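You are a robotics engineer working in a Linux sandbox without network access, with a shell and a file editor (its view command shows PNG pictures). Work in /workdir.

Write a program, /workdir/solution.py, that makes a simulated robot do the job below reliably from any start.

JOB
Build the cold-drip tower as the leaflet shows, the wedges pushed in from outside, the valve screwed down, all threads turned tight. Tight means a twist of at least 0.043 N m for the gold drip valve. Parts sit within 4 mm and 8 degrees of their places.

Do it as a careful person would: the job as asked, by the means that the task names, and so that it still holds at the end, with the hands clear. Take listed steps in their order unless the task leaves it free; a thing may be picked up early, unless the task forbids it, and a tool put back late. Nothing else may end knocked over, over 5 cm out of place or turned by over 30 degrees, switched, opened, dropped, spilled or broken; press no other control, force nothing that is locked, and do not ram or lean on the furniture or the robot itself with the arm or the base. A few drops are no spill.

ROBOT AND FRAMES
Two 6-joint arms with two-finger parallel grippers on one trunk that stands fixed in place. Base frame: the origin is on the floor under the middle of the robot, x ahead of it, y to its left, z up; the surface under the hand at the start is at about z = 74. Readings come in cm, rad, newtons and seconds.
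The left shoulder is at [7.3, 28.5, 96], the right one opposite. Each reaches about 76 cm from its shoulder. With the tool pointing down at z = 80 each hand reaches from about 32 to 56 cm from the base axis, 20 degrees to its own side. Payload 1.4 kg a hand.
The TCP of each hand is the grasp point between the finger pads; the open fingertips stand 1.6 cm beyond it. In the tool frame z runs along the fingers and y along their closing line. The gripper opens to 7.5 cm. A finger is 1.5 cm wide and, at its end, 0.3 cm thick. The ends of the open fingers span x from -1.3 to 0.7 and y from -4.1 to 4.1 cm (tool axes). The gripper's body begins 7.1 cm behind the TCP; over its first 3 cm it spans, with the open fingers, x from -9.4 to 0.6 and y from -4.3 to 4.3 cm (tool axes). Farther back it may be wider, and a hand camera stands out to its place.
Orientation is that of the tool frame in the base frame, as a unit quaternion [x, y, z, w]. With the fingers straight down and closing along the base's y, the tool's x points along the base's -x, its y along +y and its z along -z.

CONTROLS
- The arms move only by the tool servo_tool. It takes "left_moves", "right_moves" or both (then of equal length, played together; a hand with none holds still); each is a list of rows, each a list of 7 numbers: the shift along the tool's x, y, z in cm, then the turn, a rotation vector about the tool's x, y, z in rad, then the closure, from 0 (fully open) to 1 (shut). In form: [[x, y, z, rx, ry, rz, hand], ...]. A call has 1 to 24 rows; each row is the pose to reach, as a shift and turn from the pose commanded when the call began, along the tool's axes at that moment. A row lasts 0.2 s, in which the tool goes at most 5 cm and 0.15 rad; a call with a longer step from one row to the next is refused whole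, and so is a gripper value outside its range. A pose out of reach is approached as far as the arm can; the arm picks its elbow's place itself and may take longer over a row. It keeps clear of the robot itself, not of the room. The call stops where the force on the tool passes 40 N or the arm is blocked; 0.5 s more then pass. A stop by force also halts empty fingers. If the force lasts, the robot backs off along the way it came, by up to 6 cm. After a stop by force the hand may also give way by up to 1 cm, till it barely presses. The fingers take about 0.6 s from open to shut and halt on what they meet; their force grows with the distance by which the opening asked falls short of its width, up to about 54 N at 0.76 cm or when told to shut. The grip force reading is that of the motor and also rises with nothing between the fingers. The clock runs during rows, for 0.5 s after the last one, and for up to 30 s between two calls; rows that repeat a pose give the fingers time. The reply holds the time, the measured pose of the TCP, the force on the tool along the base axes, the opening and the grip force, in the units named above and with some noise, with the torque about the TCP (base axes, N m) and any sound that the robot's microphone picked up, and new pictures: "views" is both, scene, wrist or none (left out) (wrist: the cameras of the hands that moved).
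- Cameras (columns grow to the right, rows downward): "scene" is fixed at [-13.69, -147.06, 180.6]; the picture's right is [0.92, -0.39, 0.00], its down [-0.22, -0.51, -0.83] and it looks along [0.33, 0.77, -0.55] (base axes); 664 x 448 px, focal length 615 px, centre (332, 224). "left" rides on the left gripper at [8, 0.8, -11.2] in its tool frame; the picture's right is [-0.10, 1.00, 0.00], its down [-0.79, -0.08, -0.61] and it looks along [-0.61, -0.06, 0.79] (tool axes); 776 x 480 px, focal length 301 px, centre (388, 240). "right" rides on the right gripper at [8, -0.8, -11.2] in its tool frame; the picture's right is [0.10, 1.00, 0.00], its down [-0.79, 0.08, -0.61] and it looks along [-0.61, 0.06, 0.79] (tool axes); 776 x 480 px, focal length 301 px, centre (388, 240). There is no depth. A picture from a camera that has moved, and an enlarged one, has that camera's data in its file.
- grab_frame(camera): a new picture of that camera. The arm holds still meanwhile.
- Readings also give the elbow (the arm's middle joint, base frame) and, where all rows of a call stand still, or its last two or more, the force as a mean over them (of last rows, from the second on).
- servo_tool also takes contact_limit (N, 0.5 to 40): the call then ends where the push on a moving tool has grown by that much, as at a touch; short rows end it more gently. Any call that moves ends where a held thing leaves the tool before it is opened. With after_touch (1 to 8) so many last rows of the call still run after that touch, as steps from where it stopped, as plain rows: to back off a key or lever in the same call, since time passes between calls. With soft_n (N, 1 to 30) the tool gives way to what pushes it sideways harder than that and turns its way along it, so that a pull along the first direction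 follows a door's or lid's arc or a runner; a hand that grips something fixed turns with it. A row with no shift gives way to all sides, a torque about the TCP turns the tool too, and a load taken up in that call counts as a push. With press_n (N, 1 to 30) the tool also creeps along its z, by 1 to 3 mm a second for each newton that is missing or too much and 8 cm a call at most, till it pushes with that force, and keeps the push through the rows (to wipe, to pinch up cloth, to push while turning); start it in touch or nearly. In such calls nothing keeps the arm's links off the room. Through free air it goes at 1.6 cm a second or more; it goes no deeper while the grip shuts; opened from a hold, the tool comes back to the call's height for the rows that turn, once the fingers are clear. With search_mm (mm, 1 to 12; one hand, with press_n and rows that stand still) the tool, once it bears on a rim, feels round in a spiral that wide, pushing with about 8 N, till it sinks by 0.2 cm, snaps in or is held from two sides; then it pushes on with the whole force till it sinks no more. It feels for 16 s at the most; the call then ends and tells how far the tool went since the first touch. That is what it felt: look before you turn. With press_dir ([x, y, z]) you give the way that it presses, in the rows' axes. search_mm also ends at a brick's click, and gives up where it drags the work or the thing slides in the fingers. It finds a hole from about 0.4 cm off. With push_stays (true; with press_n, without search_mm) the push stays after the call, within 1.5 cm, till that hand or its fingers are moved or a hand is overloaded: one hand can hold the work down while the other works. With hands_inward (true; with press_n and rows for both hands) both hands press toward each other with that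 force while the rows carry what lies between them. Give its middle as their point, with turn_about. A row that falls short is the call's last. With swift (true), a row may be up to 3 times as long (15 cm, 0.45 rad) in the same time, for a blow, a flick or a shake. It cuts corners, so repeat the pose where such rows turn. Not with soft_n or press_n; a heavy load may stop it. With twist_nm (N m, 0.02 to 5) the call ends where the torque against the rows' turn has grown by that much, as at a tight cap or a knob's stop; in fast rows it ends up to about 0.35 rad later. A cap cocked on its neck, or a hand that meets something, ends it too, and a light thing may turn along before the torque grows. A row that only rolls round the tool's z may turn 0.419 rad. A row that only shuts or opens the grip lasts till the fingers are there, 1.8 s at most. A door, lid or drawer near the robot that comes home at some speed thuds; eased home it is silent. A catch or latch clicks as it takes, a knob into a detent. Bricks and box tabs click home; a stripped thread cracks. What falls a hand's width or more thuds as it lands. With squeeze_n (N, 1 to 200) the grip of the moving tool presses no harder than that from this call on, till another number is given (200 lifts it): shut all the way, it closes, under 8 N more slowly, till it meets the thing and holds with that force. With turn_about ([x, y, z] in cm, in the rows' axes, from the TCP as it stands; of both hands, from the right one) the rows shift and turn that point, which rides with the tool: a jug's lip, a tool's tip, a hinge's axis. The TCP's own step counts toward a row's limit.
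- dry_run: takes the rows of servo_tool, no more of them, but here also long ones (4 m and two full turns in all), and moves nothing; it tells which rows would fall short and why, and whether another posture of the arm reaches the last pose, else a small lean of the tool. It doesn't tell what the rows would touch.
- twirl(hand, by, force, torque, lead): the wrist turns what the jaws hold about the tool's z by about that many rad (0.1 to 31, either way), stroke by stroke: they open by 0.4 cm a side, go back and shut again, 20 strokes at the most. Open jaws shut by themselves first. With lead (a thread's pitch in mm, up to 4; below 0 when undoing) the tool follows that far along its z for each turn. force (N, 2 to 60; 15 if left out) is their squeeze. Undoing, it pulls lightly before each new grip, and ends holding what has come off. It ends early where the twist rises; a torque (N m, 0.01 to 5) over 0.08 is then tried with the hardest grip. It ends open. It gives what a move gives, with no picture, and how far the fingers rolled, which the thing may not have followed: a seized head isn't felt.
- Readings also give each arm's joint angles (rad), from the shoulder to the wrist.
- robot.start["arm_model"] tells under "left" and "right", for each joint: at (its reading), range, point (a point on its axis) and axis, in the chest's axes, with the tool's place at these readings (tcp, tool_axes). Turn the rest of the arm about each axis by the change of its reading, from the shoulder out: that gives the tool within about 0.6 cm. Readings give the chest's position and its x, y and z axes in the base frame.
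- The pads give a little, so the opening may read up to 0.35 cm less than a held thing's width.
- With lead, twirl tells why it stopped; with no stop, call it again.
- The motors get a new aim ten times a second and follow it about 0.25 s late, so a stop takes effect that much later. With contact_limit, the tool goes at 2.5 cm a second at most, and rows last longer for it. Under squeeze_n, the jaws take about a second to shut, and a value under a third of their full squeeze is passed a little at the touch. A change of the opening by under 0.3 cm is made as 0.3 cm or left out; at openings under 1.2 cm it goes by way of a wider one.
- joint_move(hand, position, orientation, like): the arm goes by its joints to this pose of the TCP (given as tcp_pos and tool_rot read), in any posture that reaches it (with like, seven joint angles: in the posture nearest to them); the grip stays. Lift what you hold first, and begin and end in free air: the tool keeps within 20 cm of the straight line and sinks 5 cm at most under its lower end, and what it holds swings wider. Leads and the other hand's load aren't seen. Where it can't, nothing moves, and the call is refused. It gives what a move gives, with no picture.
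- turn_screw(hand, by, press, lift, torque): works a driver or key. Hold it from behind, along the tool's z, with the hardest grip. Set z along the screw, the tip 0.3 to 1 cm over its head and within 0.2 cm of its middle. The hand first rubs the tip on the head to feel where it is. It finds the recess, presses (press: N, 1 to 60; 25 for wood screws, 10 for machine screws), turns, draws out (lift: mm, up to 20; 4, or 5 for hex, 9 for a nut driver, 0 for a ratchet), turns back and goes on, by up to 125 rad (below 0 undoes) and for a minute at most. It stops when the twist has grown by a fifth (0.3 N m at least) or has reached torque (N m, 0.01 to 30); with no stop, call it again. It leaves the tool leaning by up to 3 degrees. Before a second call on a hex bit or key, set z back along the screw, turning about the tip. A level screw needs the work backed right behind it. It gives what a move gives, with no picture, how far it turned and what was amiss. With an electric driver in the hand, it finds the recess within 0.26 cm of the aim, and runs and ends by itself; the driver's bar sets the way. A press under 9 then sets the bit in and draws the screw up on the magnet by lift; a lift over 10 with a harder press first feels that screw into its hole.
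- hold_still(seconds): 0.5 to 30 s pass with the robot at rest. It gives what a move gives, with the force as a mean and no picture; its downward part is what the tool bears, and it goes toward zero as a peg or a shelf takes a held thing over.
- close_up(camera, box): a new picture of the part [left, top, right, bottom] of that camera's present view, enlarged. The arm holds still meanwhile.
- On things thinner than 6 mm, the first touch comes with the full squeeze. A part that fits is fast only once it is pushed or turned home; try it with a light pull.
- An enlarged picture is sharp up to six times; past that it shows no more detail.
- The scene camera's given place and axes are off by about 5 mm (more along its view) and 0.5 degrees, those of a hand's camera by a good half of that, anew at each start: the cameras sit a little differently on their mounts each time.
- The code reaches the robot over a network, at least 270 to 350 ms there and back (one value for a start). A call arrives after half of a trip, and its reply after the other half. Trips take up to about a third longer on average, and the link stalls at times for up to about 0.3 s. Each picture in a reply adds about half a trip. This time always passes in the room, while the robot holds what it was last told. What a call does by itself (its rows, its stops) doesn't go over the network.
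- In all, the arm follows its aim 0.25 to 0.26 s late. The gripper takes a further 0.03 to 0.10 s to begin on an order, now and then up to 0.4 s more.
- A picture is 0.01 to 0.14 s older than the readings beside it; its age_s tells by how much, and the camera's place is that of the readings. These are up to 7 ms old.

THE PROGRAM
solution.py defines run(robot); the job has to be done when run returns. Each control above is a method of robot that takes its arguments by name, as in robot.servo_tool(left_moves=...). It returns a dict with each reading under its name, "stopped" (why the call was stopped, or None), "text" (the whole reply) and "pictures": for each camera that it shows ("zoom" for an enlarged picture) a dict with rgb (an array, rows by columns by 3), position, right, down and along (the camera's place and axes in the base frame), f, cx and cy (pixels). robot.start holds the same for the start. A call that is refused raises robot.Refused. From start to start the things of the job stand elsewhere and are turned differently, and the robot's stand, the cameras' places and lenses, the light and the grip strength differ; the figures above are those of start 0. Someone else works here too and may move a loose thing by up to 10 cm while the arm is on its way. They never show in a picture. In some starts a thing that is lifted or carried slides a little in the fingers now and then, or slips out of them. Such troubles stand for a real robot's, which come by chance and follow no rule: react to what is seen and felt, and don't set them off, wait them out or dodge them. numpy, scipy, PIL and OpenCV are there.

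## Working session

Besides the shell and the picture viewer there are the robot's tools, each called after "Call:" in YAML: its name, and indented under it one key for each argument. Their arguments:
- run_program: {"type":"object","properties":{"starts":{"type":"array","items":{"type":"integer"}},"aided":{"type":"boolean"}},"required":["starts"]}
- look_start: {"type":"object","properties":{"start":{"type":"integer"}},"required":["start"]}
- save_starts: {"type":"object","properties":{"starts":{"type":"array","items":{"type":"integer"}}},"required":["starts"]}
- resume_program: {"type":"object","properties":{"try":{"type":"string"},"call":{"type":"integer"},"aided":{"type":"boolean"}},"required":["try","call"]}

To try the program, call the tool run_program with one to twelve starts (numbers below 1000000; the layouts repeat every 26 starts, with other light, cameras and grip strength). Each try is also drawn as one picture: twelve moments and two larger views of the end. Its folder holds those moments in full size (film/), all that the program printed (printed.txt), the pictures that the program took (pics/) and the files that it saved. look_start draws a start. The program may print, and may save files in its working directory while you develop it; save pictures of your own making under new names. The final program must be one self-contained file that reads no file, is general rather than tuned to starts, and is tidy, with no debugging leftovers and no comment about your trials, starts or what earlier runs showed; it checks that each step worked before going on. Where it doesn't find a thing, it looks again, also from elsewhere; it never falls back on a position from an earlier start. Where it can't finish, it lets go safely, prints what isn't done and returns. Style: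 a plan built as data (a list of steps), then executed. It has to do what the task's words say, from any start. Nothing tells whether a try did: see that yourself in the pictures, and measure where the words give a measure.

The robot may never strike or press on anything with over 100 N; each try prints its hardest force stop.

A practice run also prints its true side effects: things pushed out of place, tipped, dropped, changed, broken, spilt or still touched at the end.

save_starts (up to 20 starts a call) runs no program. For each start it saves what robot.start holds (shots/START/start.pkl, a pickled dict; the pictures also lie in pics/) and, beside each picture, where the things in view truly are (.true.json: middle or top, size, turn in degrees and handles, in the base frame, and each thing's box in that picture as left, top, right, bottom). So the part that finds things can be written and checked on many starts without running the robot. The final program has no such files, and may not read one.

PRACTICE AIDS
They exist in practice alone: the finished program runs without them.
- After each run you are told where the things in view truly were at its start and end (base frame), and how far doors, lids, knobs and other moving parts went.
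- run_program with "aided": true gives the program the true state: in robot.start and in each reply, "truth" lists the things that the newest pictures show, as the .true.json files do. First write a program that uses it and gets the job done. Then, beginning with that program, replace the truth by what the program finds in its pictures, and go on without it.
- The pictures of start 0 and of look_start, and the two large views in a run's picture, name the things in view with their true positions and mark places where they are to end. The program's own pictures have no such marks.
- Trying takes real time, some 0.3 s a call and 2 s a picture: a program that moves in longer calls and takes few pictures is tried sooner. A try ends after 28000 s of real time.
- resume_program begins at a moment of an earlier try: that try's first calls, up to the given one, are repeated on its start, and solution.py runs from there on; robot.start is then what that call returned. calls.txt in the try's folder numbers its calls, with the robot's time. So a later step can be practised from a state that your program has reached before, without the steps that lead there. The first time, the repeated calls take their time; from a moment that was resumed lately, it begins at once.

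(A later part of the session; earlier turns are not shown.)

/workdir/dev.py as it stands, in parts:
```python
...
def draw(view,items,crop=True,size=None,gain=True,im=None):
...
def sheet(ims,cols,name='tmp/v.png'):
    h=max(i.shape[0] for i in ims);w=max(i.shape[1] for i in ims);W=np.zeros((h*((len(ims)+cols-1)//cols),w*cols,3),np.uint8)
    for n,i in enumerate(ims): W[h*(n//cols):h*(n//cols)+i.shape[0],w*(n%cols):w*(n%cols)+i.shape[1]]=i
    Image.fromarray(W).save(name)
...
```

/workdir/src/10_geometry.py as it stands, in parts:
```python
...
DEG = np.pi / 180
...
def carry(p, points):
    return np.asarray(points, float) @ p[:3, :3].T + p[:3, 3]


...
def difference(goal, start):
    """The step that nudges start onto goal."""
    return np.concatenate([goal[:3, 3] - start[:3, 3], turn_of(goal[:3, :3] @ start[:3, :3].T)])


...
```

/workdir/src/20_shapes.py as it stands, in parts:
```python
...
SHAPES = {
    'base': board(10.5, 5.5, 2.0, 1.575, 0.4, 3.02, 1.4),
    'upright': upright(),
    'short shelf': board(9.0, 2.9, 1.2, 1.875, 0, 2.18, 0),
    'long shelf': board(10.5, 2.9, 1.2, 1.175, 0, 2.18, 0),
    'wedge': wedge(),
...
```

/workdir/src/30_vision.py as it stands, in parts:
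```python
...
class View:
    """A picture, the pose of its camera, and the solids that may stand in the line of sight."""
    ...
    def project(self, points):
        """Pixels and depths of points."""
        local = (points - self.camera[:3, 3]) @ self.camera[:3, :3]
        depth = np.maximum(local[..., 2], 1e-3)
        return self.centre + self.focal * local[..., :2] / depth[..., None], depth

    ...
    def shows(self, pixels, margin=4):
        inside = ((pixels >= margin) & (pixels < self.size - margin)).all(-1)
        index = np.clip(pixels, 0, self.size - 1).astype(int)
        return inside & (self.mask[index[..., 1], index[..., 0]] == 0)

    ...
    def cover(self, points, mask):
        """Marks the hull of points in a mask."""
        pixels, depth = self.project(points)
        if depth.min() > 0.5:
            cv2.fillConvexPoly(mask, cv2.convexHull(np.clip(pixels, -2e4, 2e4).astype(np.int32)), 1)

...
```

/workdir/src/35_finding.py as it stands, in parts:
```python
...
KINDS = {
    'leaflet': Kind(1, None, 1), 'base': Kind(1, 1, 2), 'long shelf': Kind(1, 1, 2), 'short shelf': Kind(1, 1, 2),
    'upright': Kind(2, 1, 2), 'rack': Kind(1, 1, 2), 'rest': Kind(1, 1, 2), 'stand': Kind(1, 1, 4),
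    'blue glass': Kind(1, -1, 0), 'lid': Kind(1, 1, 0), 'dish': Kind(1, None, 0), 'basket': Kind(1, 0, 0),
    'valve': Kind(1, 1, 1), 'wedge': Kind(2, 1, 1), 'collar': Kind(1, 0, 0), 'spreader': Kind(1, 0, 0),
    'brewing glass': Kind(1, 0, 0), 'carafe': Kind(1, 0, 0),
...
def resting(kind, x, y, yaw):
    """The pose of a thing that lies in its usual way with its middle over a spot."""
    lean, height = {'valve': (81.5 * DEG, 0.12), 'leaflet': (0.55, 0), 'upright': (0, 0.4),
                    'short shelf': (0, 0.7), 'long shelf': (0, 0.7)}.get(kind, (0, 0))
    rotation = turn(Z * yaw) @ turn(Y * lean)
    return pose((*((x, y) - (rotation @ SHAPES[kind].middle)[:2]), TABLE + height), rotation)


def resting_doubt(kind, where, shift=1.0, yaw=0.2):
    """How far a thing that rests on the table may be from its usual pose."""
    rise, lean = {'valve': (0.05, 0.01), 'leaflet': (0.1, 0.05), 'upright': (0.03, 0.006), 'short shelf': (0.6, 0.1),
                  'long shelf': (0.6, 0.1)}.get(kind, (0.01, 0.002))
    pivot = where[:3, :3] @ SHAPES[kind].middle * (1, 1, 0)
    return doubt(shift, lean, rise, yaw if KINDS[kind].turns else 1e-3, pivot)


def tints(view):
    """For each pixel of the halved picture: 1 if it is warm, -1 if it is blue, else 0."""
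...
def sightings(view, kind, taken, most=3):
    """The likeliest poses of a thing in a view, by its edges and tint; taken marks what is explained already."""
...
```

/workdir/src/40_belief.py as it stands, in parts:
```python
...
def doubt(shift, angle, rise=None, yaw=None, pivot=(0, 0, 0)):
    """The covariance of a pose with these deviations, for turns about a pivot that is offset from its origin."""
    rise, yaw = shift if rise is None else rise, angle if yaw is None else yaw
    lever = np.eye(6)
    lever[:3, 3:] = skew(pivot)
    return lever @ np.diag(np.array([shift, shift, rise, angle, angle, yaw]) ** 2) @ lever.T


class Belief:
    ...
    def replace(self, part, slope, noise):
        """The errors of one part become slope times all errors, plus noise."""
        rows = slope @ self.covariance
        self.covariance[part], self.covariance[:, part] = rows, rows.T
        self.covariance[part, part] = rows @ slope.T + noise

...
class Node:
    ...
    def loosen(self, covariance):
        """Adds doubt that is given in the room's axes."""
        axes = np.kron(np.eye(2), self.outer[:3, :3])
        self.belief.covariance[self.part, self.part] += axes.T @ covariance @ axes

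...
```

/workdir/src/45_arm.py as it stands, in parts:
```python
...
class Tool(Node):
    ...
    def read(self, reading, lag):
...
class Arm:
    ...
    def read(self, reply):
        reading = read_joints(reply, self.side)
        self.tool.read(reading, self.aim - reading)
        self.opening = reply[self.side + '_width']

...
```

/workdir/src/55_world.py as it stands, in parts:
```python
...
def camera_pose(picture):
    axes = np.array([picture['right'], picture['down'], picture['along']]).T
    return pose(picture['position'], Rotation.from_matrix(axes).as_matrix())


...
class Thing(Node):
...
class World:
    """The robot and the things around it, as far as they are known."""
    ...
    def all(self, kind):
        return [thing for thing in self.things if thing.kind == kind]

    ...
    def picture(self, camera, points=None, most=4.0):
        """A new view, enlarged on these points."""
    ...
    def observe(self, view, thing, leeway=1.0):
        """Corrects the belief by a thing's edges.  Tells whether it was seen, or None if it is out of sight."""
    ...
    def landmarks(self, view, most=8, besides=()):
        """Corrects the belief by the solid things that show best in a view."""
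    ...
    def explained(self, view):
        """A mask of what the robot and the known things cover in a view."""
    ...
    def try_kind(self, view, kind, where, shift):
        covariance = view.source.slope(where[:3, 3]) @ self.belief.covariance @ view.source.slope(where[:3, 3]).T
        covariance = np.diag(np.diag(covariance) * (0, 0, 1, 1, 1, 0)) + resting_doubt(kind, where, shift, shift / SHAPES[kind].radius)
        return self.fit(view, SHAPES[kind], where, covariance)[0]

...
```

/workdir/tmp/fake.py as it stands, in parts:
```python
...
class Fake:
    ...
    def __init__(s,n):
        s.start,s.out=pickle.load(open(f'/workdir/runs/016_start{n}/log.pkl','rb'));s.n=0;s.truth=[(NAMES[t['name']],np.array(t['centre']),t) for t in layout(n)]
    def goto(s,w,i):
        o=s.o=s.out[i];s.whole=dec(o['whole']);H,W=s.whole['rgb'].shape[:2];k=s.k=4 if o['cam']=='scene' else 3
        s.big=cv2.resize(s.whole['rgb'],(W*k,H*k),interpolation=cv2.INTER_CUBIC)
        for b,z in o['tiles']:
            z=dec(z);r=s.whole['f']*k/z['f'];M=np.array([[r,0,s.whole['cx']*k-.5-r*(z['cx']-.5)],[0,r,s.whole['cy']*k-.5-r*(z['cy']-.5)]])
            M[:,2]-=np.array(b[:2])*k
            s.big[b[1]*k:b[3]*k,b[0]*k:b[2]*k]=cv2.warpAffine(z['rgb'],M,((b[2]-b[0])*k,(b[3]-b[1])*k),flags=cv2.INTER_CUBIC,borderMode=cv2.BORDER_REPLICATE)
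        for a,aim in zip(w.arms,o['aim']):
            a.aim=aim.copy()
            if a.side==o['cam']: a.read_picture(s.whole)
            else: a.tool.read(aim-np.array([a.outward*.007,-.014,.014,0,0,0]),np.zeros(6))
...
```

View /workdir/tmp/v.png

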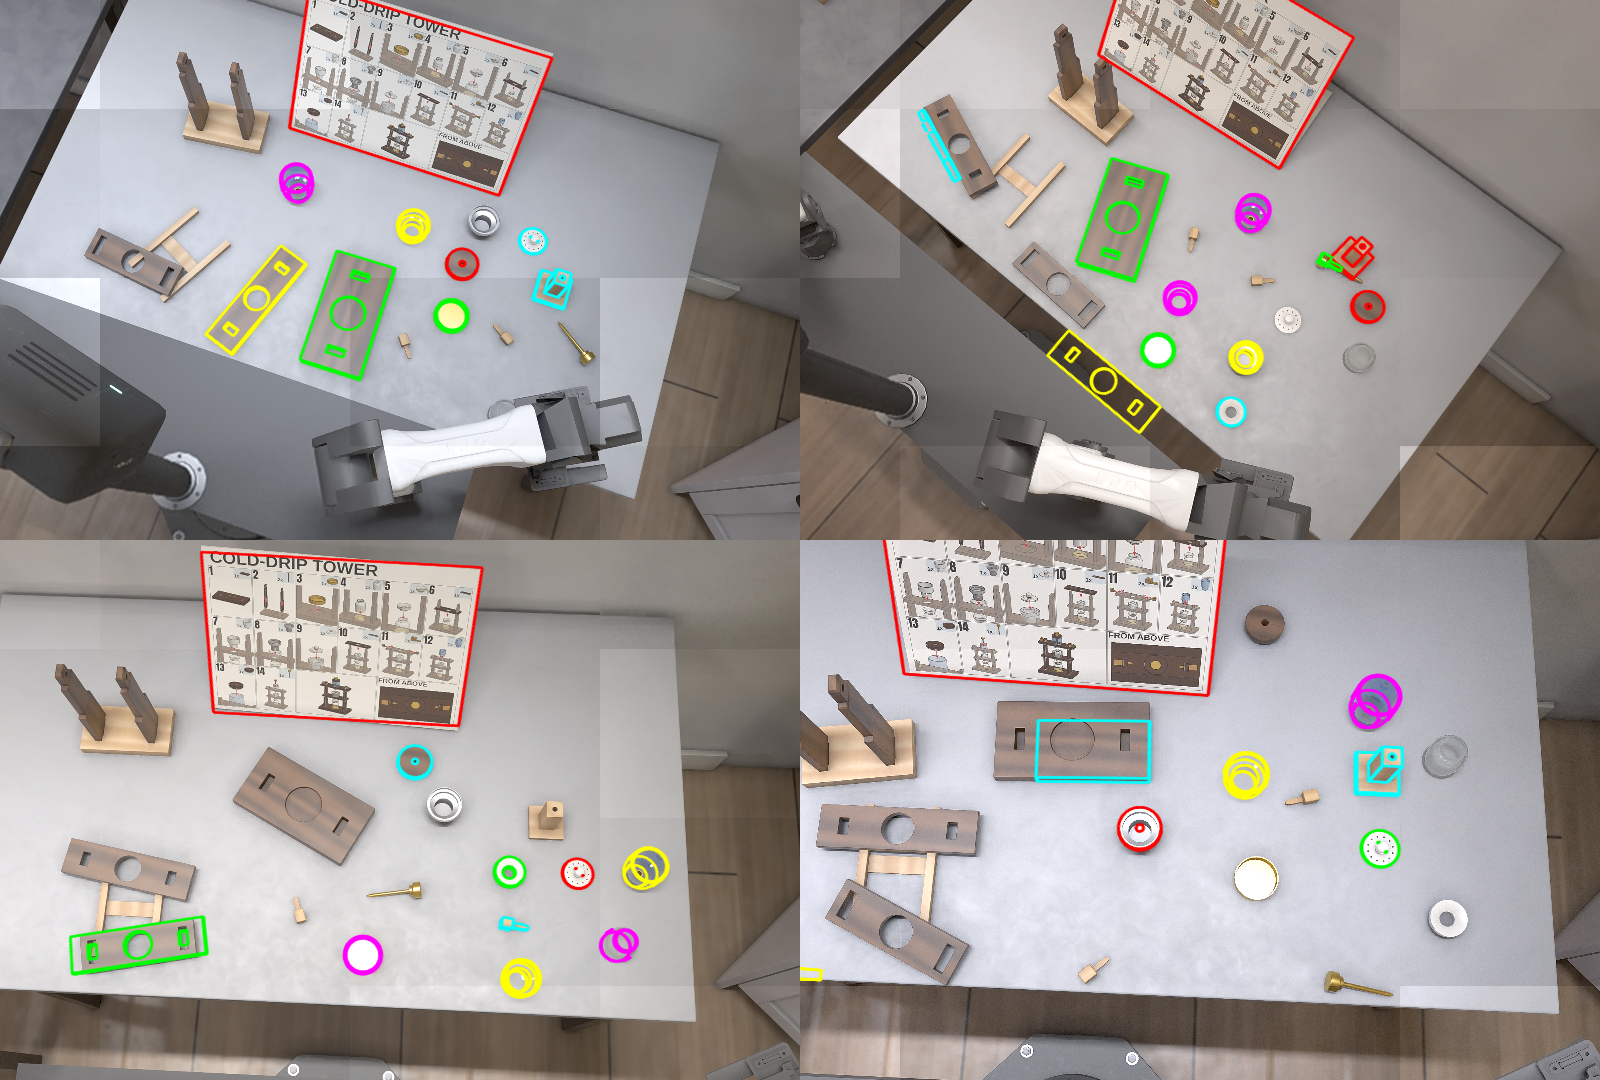

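```bash
cd /workdir && cat >> tmp/fake.py <<'EOF'
def pose_of(k,t):
    yaw=t['yaw']*DEG+(np.pi if k=='wedge' else 0)
    T=resting(k,*t['centre'][:2],yaw)
    if 'shelf' in k: T[2,3]=t['centre'][2]-.6
    return T
def seed(w,R):
    for k,m,t in R.truth:
        T=pose_of(k,t);C=resting_doubt(k,T,.06,.015)
        if 'shelf' in k: C=doubt(.08,.1 if t['tilt'] else .003,.08,.02,(0,0,.6))
        w.things.append(Thing(w.belief,k,T,C))
    w.things.sort(key=lambda t:list(KINDS).index(t.kind))
    U=w.all('upright')
    if len(U)==2:
        d=U[1].middle-U[0].middle;T=resting('rack',*((U[0].middle+U[1].middle)/2)[:2],np.arctan2(d[1],d[0]));w.things.append(Thing(w.belief,'rack',T,resting_doubt('rack',T,.1,.02)))
EOF
cat > tmp/s3.py <<'EOF'
exec(open('/workdir/tmp/fake.py').read())
ims=[]
for s in map(int,sys.argv[1:]):
    R=Fake(s);w=World(R);R.goto(w,0);t0=time.time();seed(w,R);o=[]
    if s==1:print([(k,t['yaw'],t['tilt'],t['size']) for k,m,t in R.truth if k in('valve','short shelf')])
    w.scene.loosen(doubt(1.5,.01));v=w.picture(w.scene);w.observe(v,w.all('base')[0]);w.landmarks(v)
    for t in w.things:
        v=w.picture(w.scene,carry(t.pose,t.shape.middle+1.3*(t.shape.corners-t.shape.middle)),6);r=w.observe(v,t);o.append('%s %d%s'%(t.kind[:7],t.support*100,'' if r else '!'))
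        v.camera=w.scene.pose;v.solids=[];ims.append(draw(v,[(t.shape,t.pose)],size=190))
    print(s,'%.1fs'%(time.time()-t0),', '.join(o),difference(w.scene.pose,camera_pose(R.whole)))
sheet(ims[:54],9)
EOF
python3 tmp/s3.py 1 8 11
```

```text
[('short shelf', -97.0, 8, [18.0, 5.8, 1.2]), ('valve', -11.0, 82, [2.6, 2.6, 8.9])]
1 0.8s base 88, long sh 94, short s 73, upright 91, upright 93, blue gl 70, lid 70, dish 82, basket 67, valve 2!, wedge 79, wedge 81, collar 70, spreade 83, brewing 58, carafe 44, rack 96 [ 1.006 -0.168 -0.426  0.001 -0.005  0.003]
8 0.8s base 91, long sh 86, short s 87, upright 83, upright 91, blue gl 69, lid 75, dish 68, basket 62, valve 4!, wedge 75, wedge 77, collar 85, spreade 75, brewing 61, carafe 41, rack 97 [-0.828 -0.449  0.917  0.018 -0.004  0.004]
11 0.9s base 91, long sh 94, short s 71, upright 72, upright 93, blue gl 73, lid 80, dish 71, basket 58, valve 22!, wedge 88, wedge 73, collar 82, spreade 69, brewing 63, carafe 59, rack 83 [-0.045 -0.445  0.306 -0.    -0.005  0.001]
```

View /workdir/tmp/v.png

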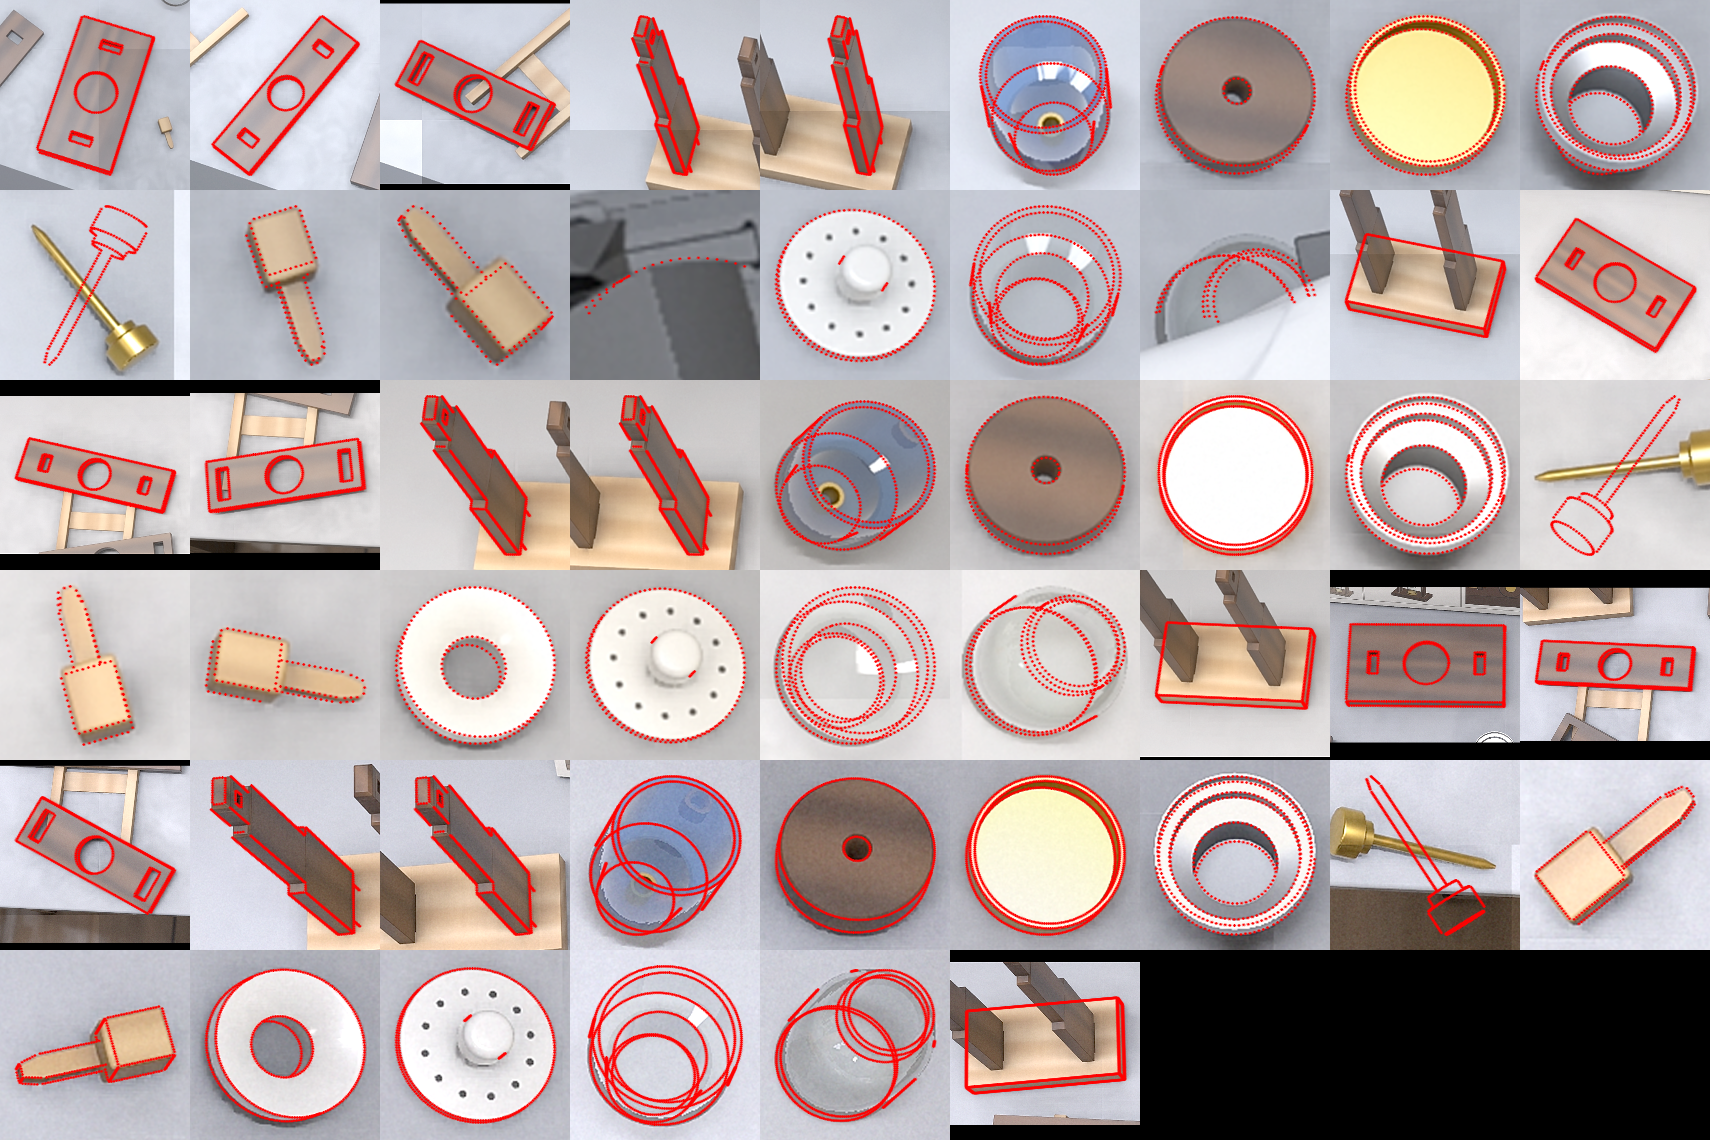

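```bash
cd /workdir && python3 - <<'EOF'
s=open('tmp/fake.py').read()
s=s.replace("""            s.big[b[1]*k:b[3]*k,b[0]*k:b[2]*k]=cv2.warpAffine(z['rgb'],M,((b[2]-b[0])*k,(b[3]-b[1])*k),flags=cv2.INTER_CUBIC,borderMode=cv2.BORDER_REPLICATE)
""","""            t=cv2.warpAffine(z['rgb'],M,((b[2]-b[0])*k,(b[3]-b[1])*k),flags=cv2.INTER_CUBIC,borderMode=cv2.BORDER_REPLICATE)
            ref=s.whole['rgb'][b[1]:b[3],b[0]:b[2]].astype(float);sm=cv2.resize(t,ref.shape[1::-1],interpolation=cv2.INTER_AREA).astype(float)
            g=np.median(((ref+1)/(sm+1)).reshape(-1,3),0)
            s.big[b[1]*k:b[3]*k,b[0]*k:b[2]*k]=np.clip(t*g,0,255)
""")
open('tmp/fake.py','w').write(s)
EOF
cat > tmp/s4.py <<'EOF'
exec(open('/workdir/tmp/fake.py').read())
# interior colour relative to the surround, per kind
D={};ims=[]
for s in (1,2,3,6,8,9,11,12,14,19):
    R=Fake(s);w=World(R);R.goto(w,0);seed(w,R)
    w.scene.loosen(doubt(1.5,.01));v=w.picture(w.scene);w.observe(v,w.all('base')[0]);w.landmarks(v)
    for i in (0,1,2,5,6):
      if i:
        R.goto(w,i);cam=[a for a in w.arms if a.side==R.o['cam']][0].camera;v=w.picture(cam);w.landmarks(v)
      else: cam=w.scene
      if s in(8,9,19) and i in (0,1,5):
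        v=w.picture(cam);im=v.rgb.copy();T=cv2.resize(tints(v),im.shape[1::-1],interpolation=cv2.INTER_NEAREST);im[T>0]=im[T>0]//2+np.array([127,0,0],np.uint8);im[T<0]=im[T<0]//2+np.array([0,0,127],np.uint8);ims.append(cv2.resize(im,(560,360)))
      for t in w.things:
        if t.kind=='valve':continue
        wv=View(cam.lens,cam.pose)
        if not wv.shows(wv.project(t.corners)[0]).all(): continue
        v=w.picture(cam,carry(t.pose,t.shape.middle+1.3*(t.shape.corners-t.shape.middle)),6)
        if not w.observe(v,t): continue
        m=np.zeros_like(v.mask);v.camera=cam.pose
        for piece in [t.shape.hull] if t.shape.round else [list(itertools.product(*b)) for b in t.shape.boxes]: v.cover(carry(t.pose,piece),m)
        k=int(v.focal/np.linalg.norm(t.middle-v.camera[:3,3])*1.0)|1
        ring=(cv2.dilate(m,np.ones((2*k,2*k),np.uint8))>0)&(w.explained(v)==0)
        if ring.sum()<50: continue
        a=np.median(v.rgb[m>0],0)+4;b=np.median(v.rgb[ring],0)+4;r=np.log(a/b);D.setdefault(t.kind,[]).append([r.mean(),r[0]-r[2],np.log(b[0]/b[2]),t.support])
for k,a in D.items():
    a=np.array(a);print('%-14s n%3d'%(k,len(a)),*[np.round(np.percentile(a[:,j],[0,10,50,90,100]),2) for j in (0,1,3)])
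print(np.percentile(np.vstack(list(D.values()))[:,2],[0,2,10,50,90,98,100]))
sheet(ims,3)
EOF
python3 tmp/s4.py
```

```text
Traceback (most recent call last):
  File "/workdir/tmp/s4.py", line 5, in <module>
    R=Fake(s);w=World(R);R.goto(w,0);seed(w,R)
  File "<string>", line 15, in __init__
KeyError: 'beech shelf rest'
```

View /workdir/tmp/v.png

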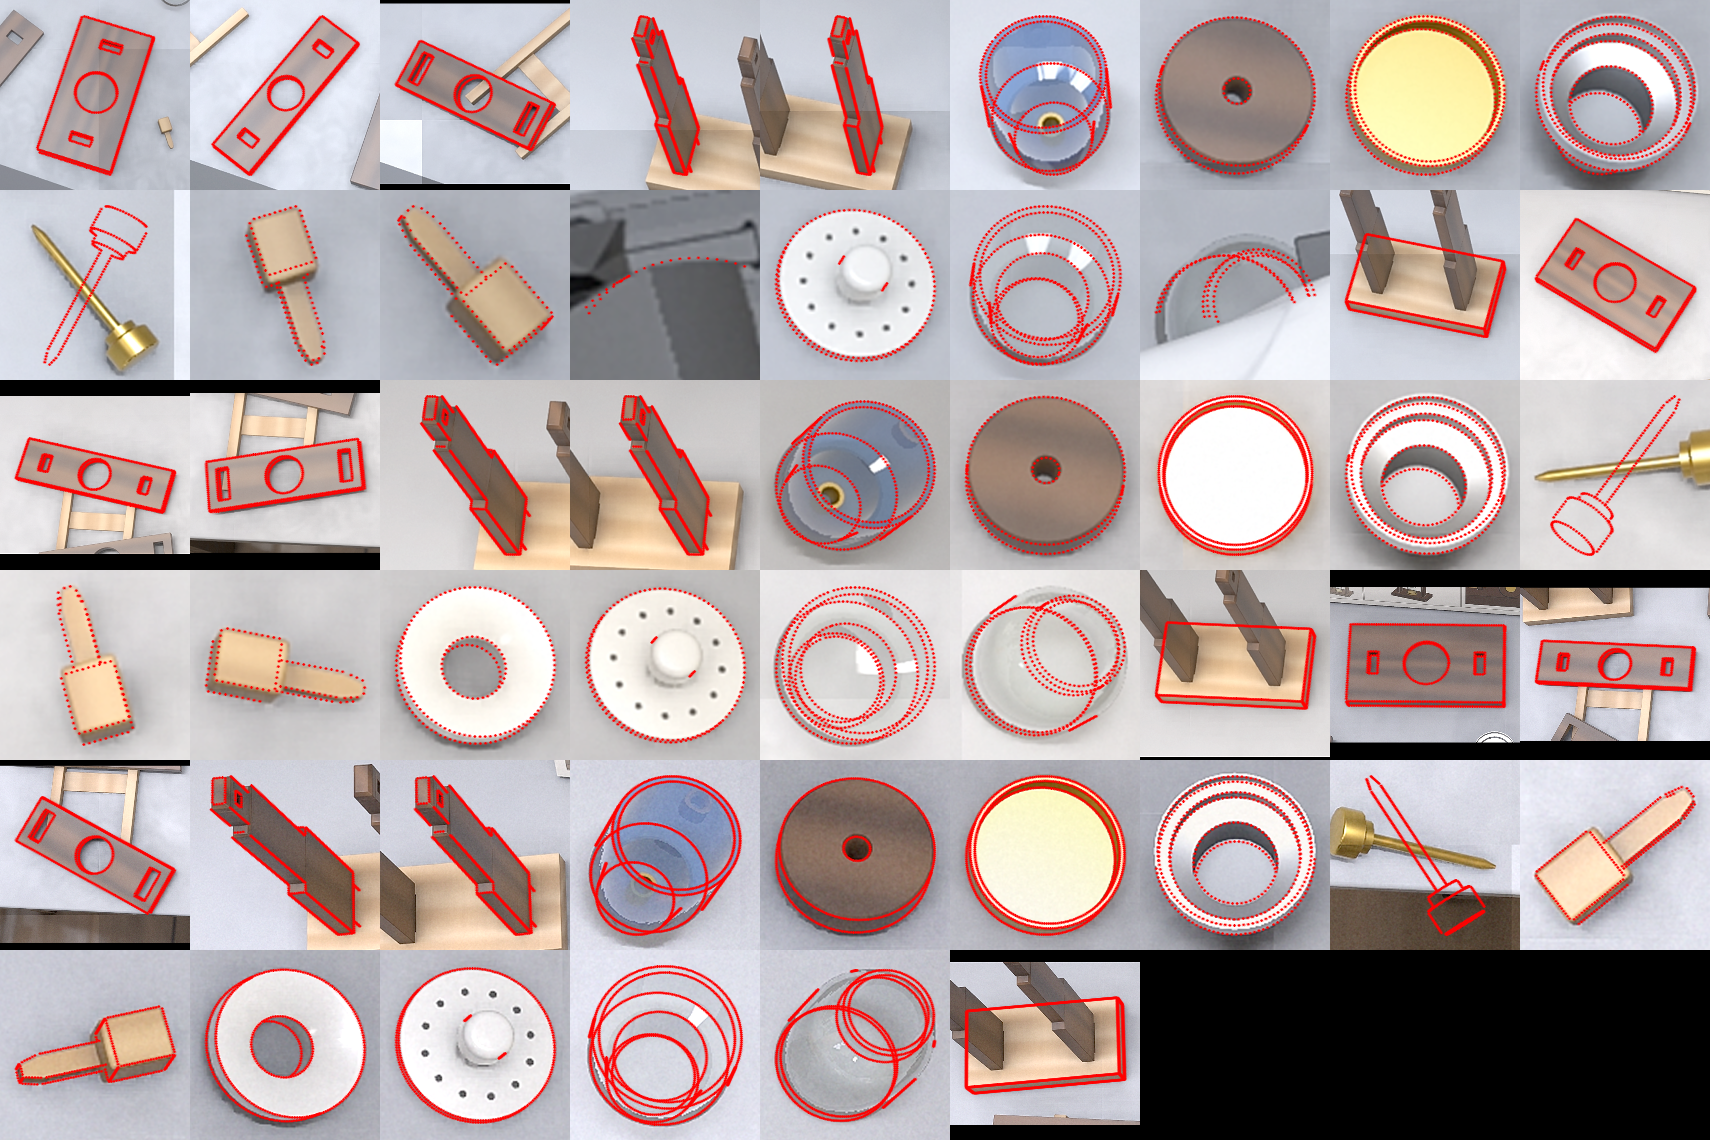

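```bash
cd /workdir && python3 - <<'EOF'
import glob,json,collections
C=collections.defaultdict(list)
for f in glob.glob('shots/*/pics/*.true.json'):
    for t in json.load(open(f))['things']:
        C[t['name']].append((int(f.split('/')[1]),t))
for k,v in C.items():
    if len({a for a,b in v})<25: print(k,sorted({a for a,b in v}),v[0][1])
EOF
sed -i "s/s.truth=\[(NAMES\[t\['name'\]\],np.array(t\['centre'\]),t) for t in layout(n)\]/s.truth=[(NAMES[t['name']],np.array(t['centre']),t) for t in layout(n) if t['name'] in NAMES]/" tmp/fake.py; python3 tmp/s4.py
```

```text
beech shelf rest [9] {'name': 'beech shelf rest', 'centre': [29.0, 27.3, 74.6], 'size': [10.2, 16.0, 1.2], 'yaw': -98.0, 'tilt': 0, 'foot_top_z': [74.0, 75.2], 'box': [231, 288, 299, 371]}
base           n 39 [-1.65 -0.82 -0.72 -0.45 -0.3 ] [0.12 0.25 0.42 0.45 0.46] [0.53 0.72 0.81 0.91 0.94]
long shelf     n 30 [-0.76 -0.71 -0.57 -0.31 -0.28] [0.19 0.21 0.38 0.45 0.5 ] [0.76 0.8  0.93 0.96 0.98]
short shelf    n 21 [-0.81 -0.73 -0.34 -0.13  0.45] [-0.25  0.13  0.24  0.4   0.44] [0.71 0.75 0.86 0.93 0.95]
upright        n 66 [-1.98 -1.7  -1.15 -0.85 -0.63] [0.   0.11 0.4  0.53 0.61] [0.62 0.69 0.92 0.98 1.  ]
blue glass     n 33 [-1.88 -0.98 -0.46 -0.4   0.28] [-0.6  -0.54 -0.42 -0.12  0.15] [0.5  0.53 0.66 0.73 0.75]
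lid            n 35 [-1.82 -1.02 -0.78 -0.55 -0.28] [0.09 0.23 0.47 0.5  0.52] [0.51 0.55 0.68 0.79 0.84]
dish           n 30 [-0.99 -0.74 -0.24  0.38  0.46] [-0.05  0.    1.01  1.18  1.23] [0.59 0.63 0.79 0.86 0.91]
basket         n 37 [-1.75 -0.75 -0.62  0.12  0.33] [-0.19 -0.03 -0.    0.03  0.1 ] [0.51 0.56 0.62 0.72 0.8 ]
wedge          n 49 [-1.66 -0.82 -0.29 -0.08 -0.05] [0.03 0.46 0.59 0.72 0.79] [0.5  0.52 0.65 0.79 0.88]
collar         n 31 [-1.6   0.08  0.34  0.39  0.41] [0.01 0.05 0.08 0.09 0.14] [0.56 0.68 0.82 0.92 0.93]
spreader       n 38 [0.18 0.21 0.28 0.3  0.32] [-0.02  0.05  0.07  0.08  0.09] [0.51 0.66 0.86 0.9  0.96]
brewing glass  n 32 [-2.01 -0.16 -0.13 -0.09 -0.04] [-0.01 -0.01  0.    0.01  0.09] [0.41 0.45 0.52 0.61 0.71]
carafe         n 21 [-0.54 -0.25 -0.18 -0.13  0.13] [-0.02 -0.    0.01  0.03  0.05] [0.4  0.42 0.51 0.56 0.59]
rack           n 43 [-1.59 -1.1  -0.49 -0.23 -0.15] [0.06 0.44 0.5  0.56 0.58] [0.53 0.61 0.76 0.97 0.98]
[-0.186 -0.17  -0.109 -0.042  0.052  0.159  0.286]
```

View /workdir/tmp/v.png

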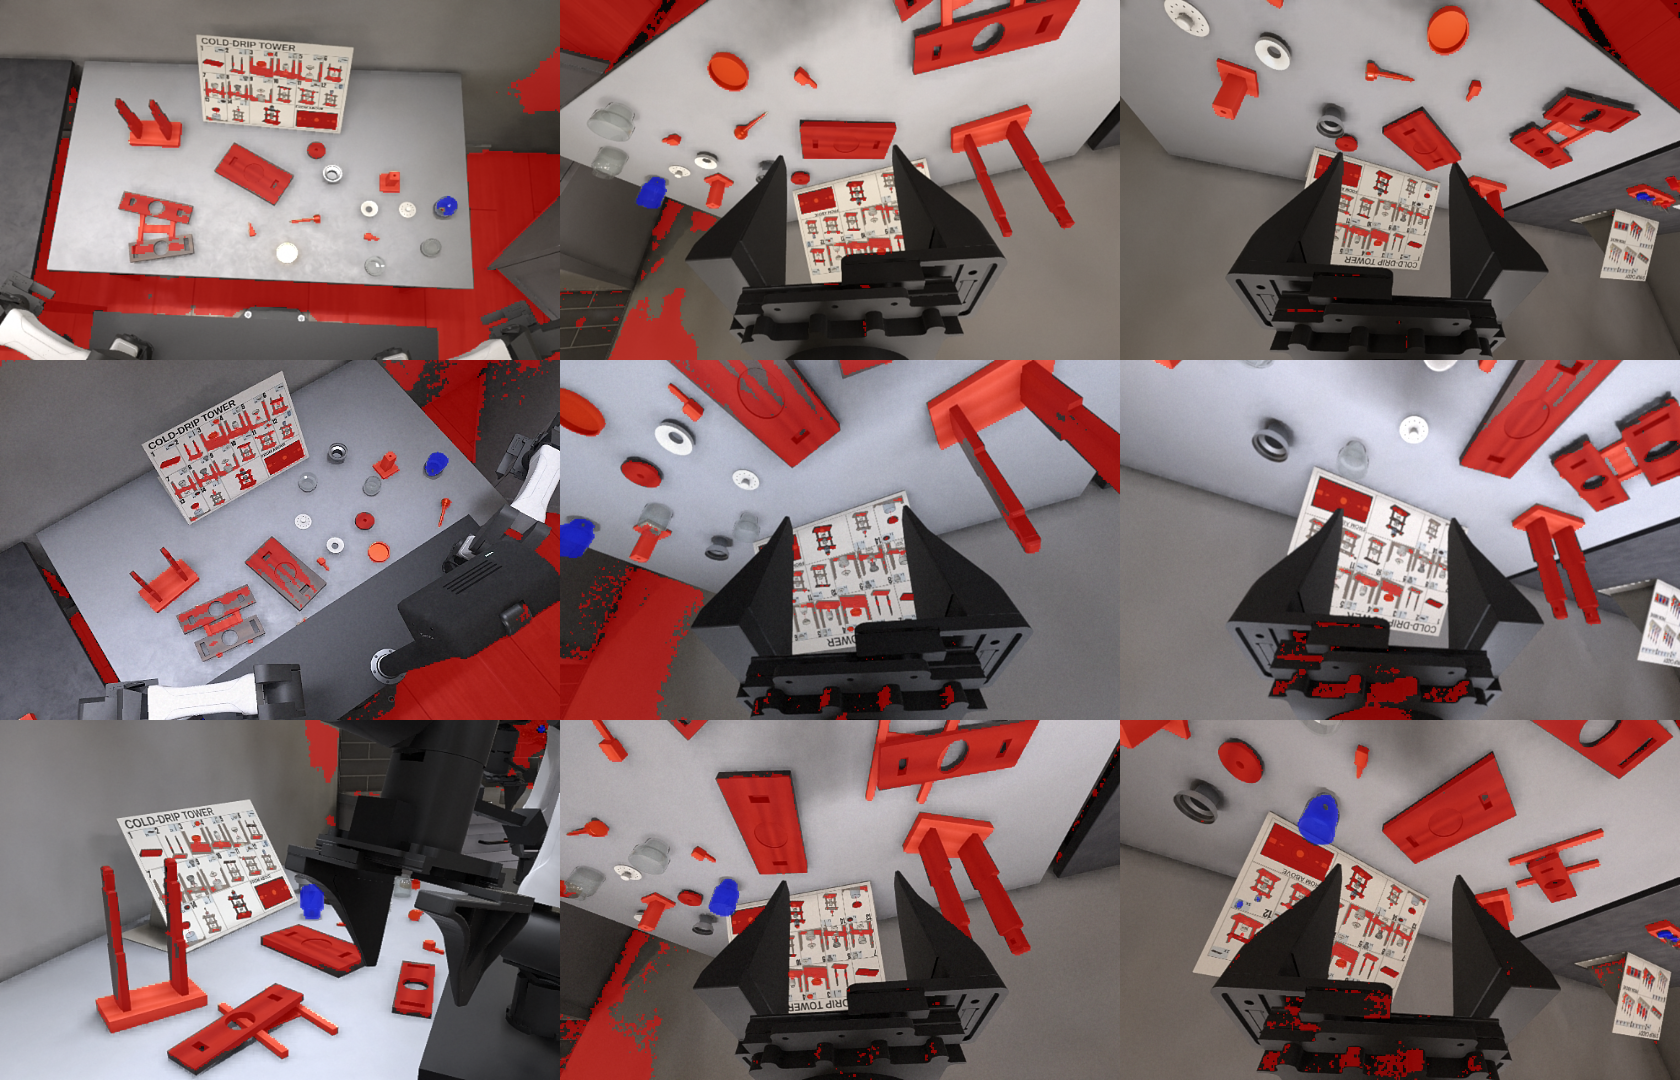

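```bash
cd /workdir && cat > tmp/s5.py <<'EOF'
exec(open('/workdir/tmp/fake.py').read())
# proposal test: for each kind, all the others known
T={}
for s in map(int,sys.argv[1:]):
    R=Fake(s);w=World(R);R.goto(w,0);seed(w,R)
    w.scene.loosen(doubt(1.5,.01));v=w.picture(w.scene);w.observe(v,w.all('base')[0]);w.landmarks(v)
    for i in (0,1,3,5,7):
        if i:
            R.goto(w,i);cam=[a for a in w.arms if a.side==R.o['cam']][0].camera
        else: cam=w.scene
        v=w.picture(cam);w.landmarks(v);allth=w.things;o=[]
        for kind in KINDS:
            mine=[t for t in allth if t.kind==kind]
            if not mine: continue
            w.things=[t for t in allth if list(KINDS).index(t.kind)<list(KINDS).index(kind)]
            v.camera=cam.pose;v.solids=[];t0=time.time();S=sightings(v,kind,w.explained(v));T[kind]=T.get(kind,0)+time.time()-t0;G=[w.try_kind(v,kind,x,.2) for x in S]
            vis=sum(v.shows(v.project(t.corners)[0]).mean()>.8 for t in mine)
            o.append(kind[:7]+'(%d)'%vis+''.join(' %d%s'%(g.support*100,'*' if min(np.linalg.norm(carry(g.pose,SHAPES[kind].middle)-t.middle) for t in mine)<1.5 else '') for g in G))
        w.things=allth;print(s,i,' | '.join(o))
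print({k:round(v,1) for k,v in T.items()})
EOF
python3 tmp/s5.py 1 8
```

```text
1 0 base(1) 83* 45 27 | long sh(1) 37 39 34 | short s(1) 89* 34 33 | upright(2) 62* 38* 40 | rack(1) 64 57 75* | blue gl(1) 78* 20 19 | lid(1) 100* 92 61 | dish(1) 88* 38 66 | basket(1) 44 60* 41 | valve(1) 65 61 57 | wedge(2) | collar(1) 76 45 42 | spreade(1) 95* 57 82 | brewing(1) 69* 39 50 | carafe(1) 60 33 50
1 1 base(0) 46* 22 27 | long sh(0) 45 41 69 | short s(0) 36 43 40 | upright(0) 67 35 64 | rack(1) 22 25 40 | blue gl(1) 65* 32 24 | lid(1) 70 84* 57 | dish(1) 95* 78 65 | basket(1) 68* 27 29 | valve(1) 50 50 78* | wedge(2) 40 45 83* | collar(0) 50 50 80 | spreade(1) 64* 91 50 | brewing(1) 27 45 34 | carafe(0) 30 23 58
1 3 base(0) 36 39 34 | long sh(0) 43 36 29 | short s(0) 48 57 29 | upright(0) 74 31 35 | rack(1) 39 43 48 | blue gl(1) 61* 33 20 | lid(0) 50 51 44 | dish(0) 62 45 44 | basket(0) 48 23 40 | valve(0) 34 50 30 | wedge(0) 47 40 46 | collar(0) 52 38 54 | spreade(0) 25 63 70 | brewing(0) 24 51 34 | carafe(0) 32 40 53
1 5 base(0) 53* 29 35 | long sh(0) 62* 48 38 | short s(1) 56* 51 36 | upright(0) 22 30 33 | rack(0) 29 25 50 | blue gl(1) 53* 36 32 | lid(1) 65* 31 25 | dish(0) 56 38 32 | basket(1) 81* 29 28 | valve(0) 42 50 50 | wedge(0) 83 73 73 | collar(0) 52 53 52 | spreade(1) 70* 43 19 | brewing(1) 28 17 56* | carafe(0) 20 37 22
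1 7 base(0) 41 42 25 | long sh(0) 48 45 48 | short s(0) 46 55 60 | upright(1) 62 52 47 | rack(0) 46 94* 19 | blue gl(1) 48* 33 26 | lid(1) 90* 28 29 | dish(0) 65 28 30 | basket(1) 76* 30 28 | valve(0) 48 46 42 | wedge(0) 67 66 75 | collar(0) 64 45 66 | spreade(1) 75* 60 55 | brewing(1) 43 26 55* | carafe(0) 51 41 28
8 0 base(1) 80* 33 26 | long sh(1) 25 29 22 | short s(1) 42 55 34 | upright(2) 17 37 21 | rack(1) 60 67 61 | blue gl(1) 63* 17 31 | lid(1) 96* 60 57 | dish(1) 74 60* 54 | basket(1) 47 82* 46 | valve(1) 63 75 72 | wedge(2) 50 68 59 | collar(1) 100* 67 72 | spreade(1) 96* 73 70 | brewing(1) 54 69* 55 | carafe(1) 52* 69 56
8 1 base(1) 37 55 56* | long sh(0) 91* 33 38 | short s(0) 66 39 63 | upright(2) 40 31 84 | rack(1) 85 88* 36 | blue gl(1) 67* 35 29 | lid(0) 75 85* 44 | dish(1) 65* 52 26 | basket(0) 29 19 21 | valve(1) 26 22 50 | wedge(2) 37 33 41 | collar(1) 76* 58 41 | spreade(1) 88* 45 56 | brewing(1) 24 39 62* | carafe(1) 60* 26 50
8 3 base(1) 85* 33 26 | long sh(0) 55 33 51 | short s(0) 42 41 40 | upright(2) 81 75 77 | rack(1) 100 38 29 | blue gl(0) | lid(1) 72* 24 40 | dish(0) 49 60 54 | basket(1) 76* 19 25 | valve(0) 61 28 29 | wedge(0) 34 56 40 | collar(0) 67 48 52 | spreade(0) 72 61 45 | brewing(0) 18 24 21 | carafe(0) 47 50 35
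8 5 base(0) 49* 55 65 | long sh(1) 47 44 47 | short s(1) 89* 68 63 | upright(0) 19 30 15 | rack(0) 81 46 37 | blue gl(0) | lid(1) 75 83* 40 | dish(0) 64* 23 70 | basket(1) 79* 29 29 | valve(1) 58 36 35 | wedge(1) 58 57 44 | collar(1) 88* 62 40 | spreade(0) 80* 42 40 | brewing(0) 25 32 48 | carafe(0) 32 41 55
8 7 base(1) 91* 25 27 | long sh(0) 45 37 51 | short s(0) 37 45 43 | upright(1) 81* 72 60 | rack(0) 44 44 45 | blue gl(0) 52* 16 11 | lid(1) 80* 30 46 | dish(0) 38 28 55 | basket(1) 84* 20 24 | valve(0) 45 58 62 | wedge(0) 66 48 61 | collar(0) 92* 90 41 | spreade(0) 95* 56 29 | brewing(0) 12 42 47 | carafe(0) 36 37 26
{'base': 11.9, 'long shelf': 8.3, 'short shelf': 8.7, 'upright': 1.7, 'rack': 4.9, 'blue glass': 0.2, 'lid': 0.5, 'dish': 1.6, 'basket': 1.6, 'valve': 5.4, 'wedge': 1.6, 'collar': 1.2, 'spreader': 1.0, 'brewing glass': 1.8, 'carafe': 1.6}
```

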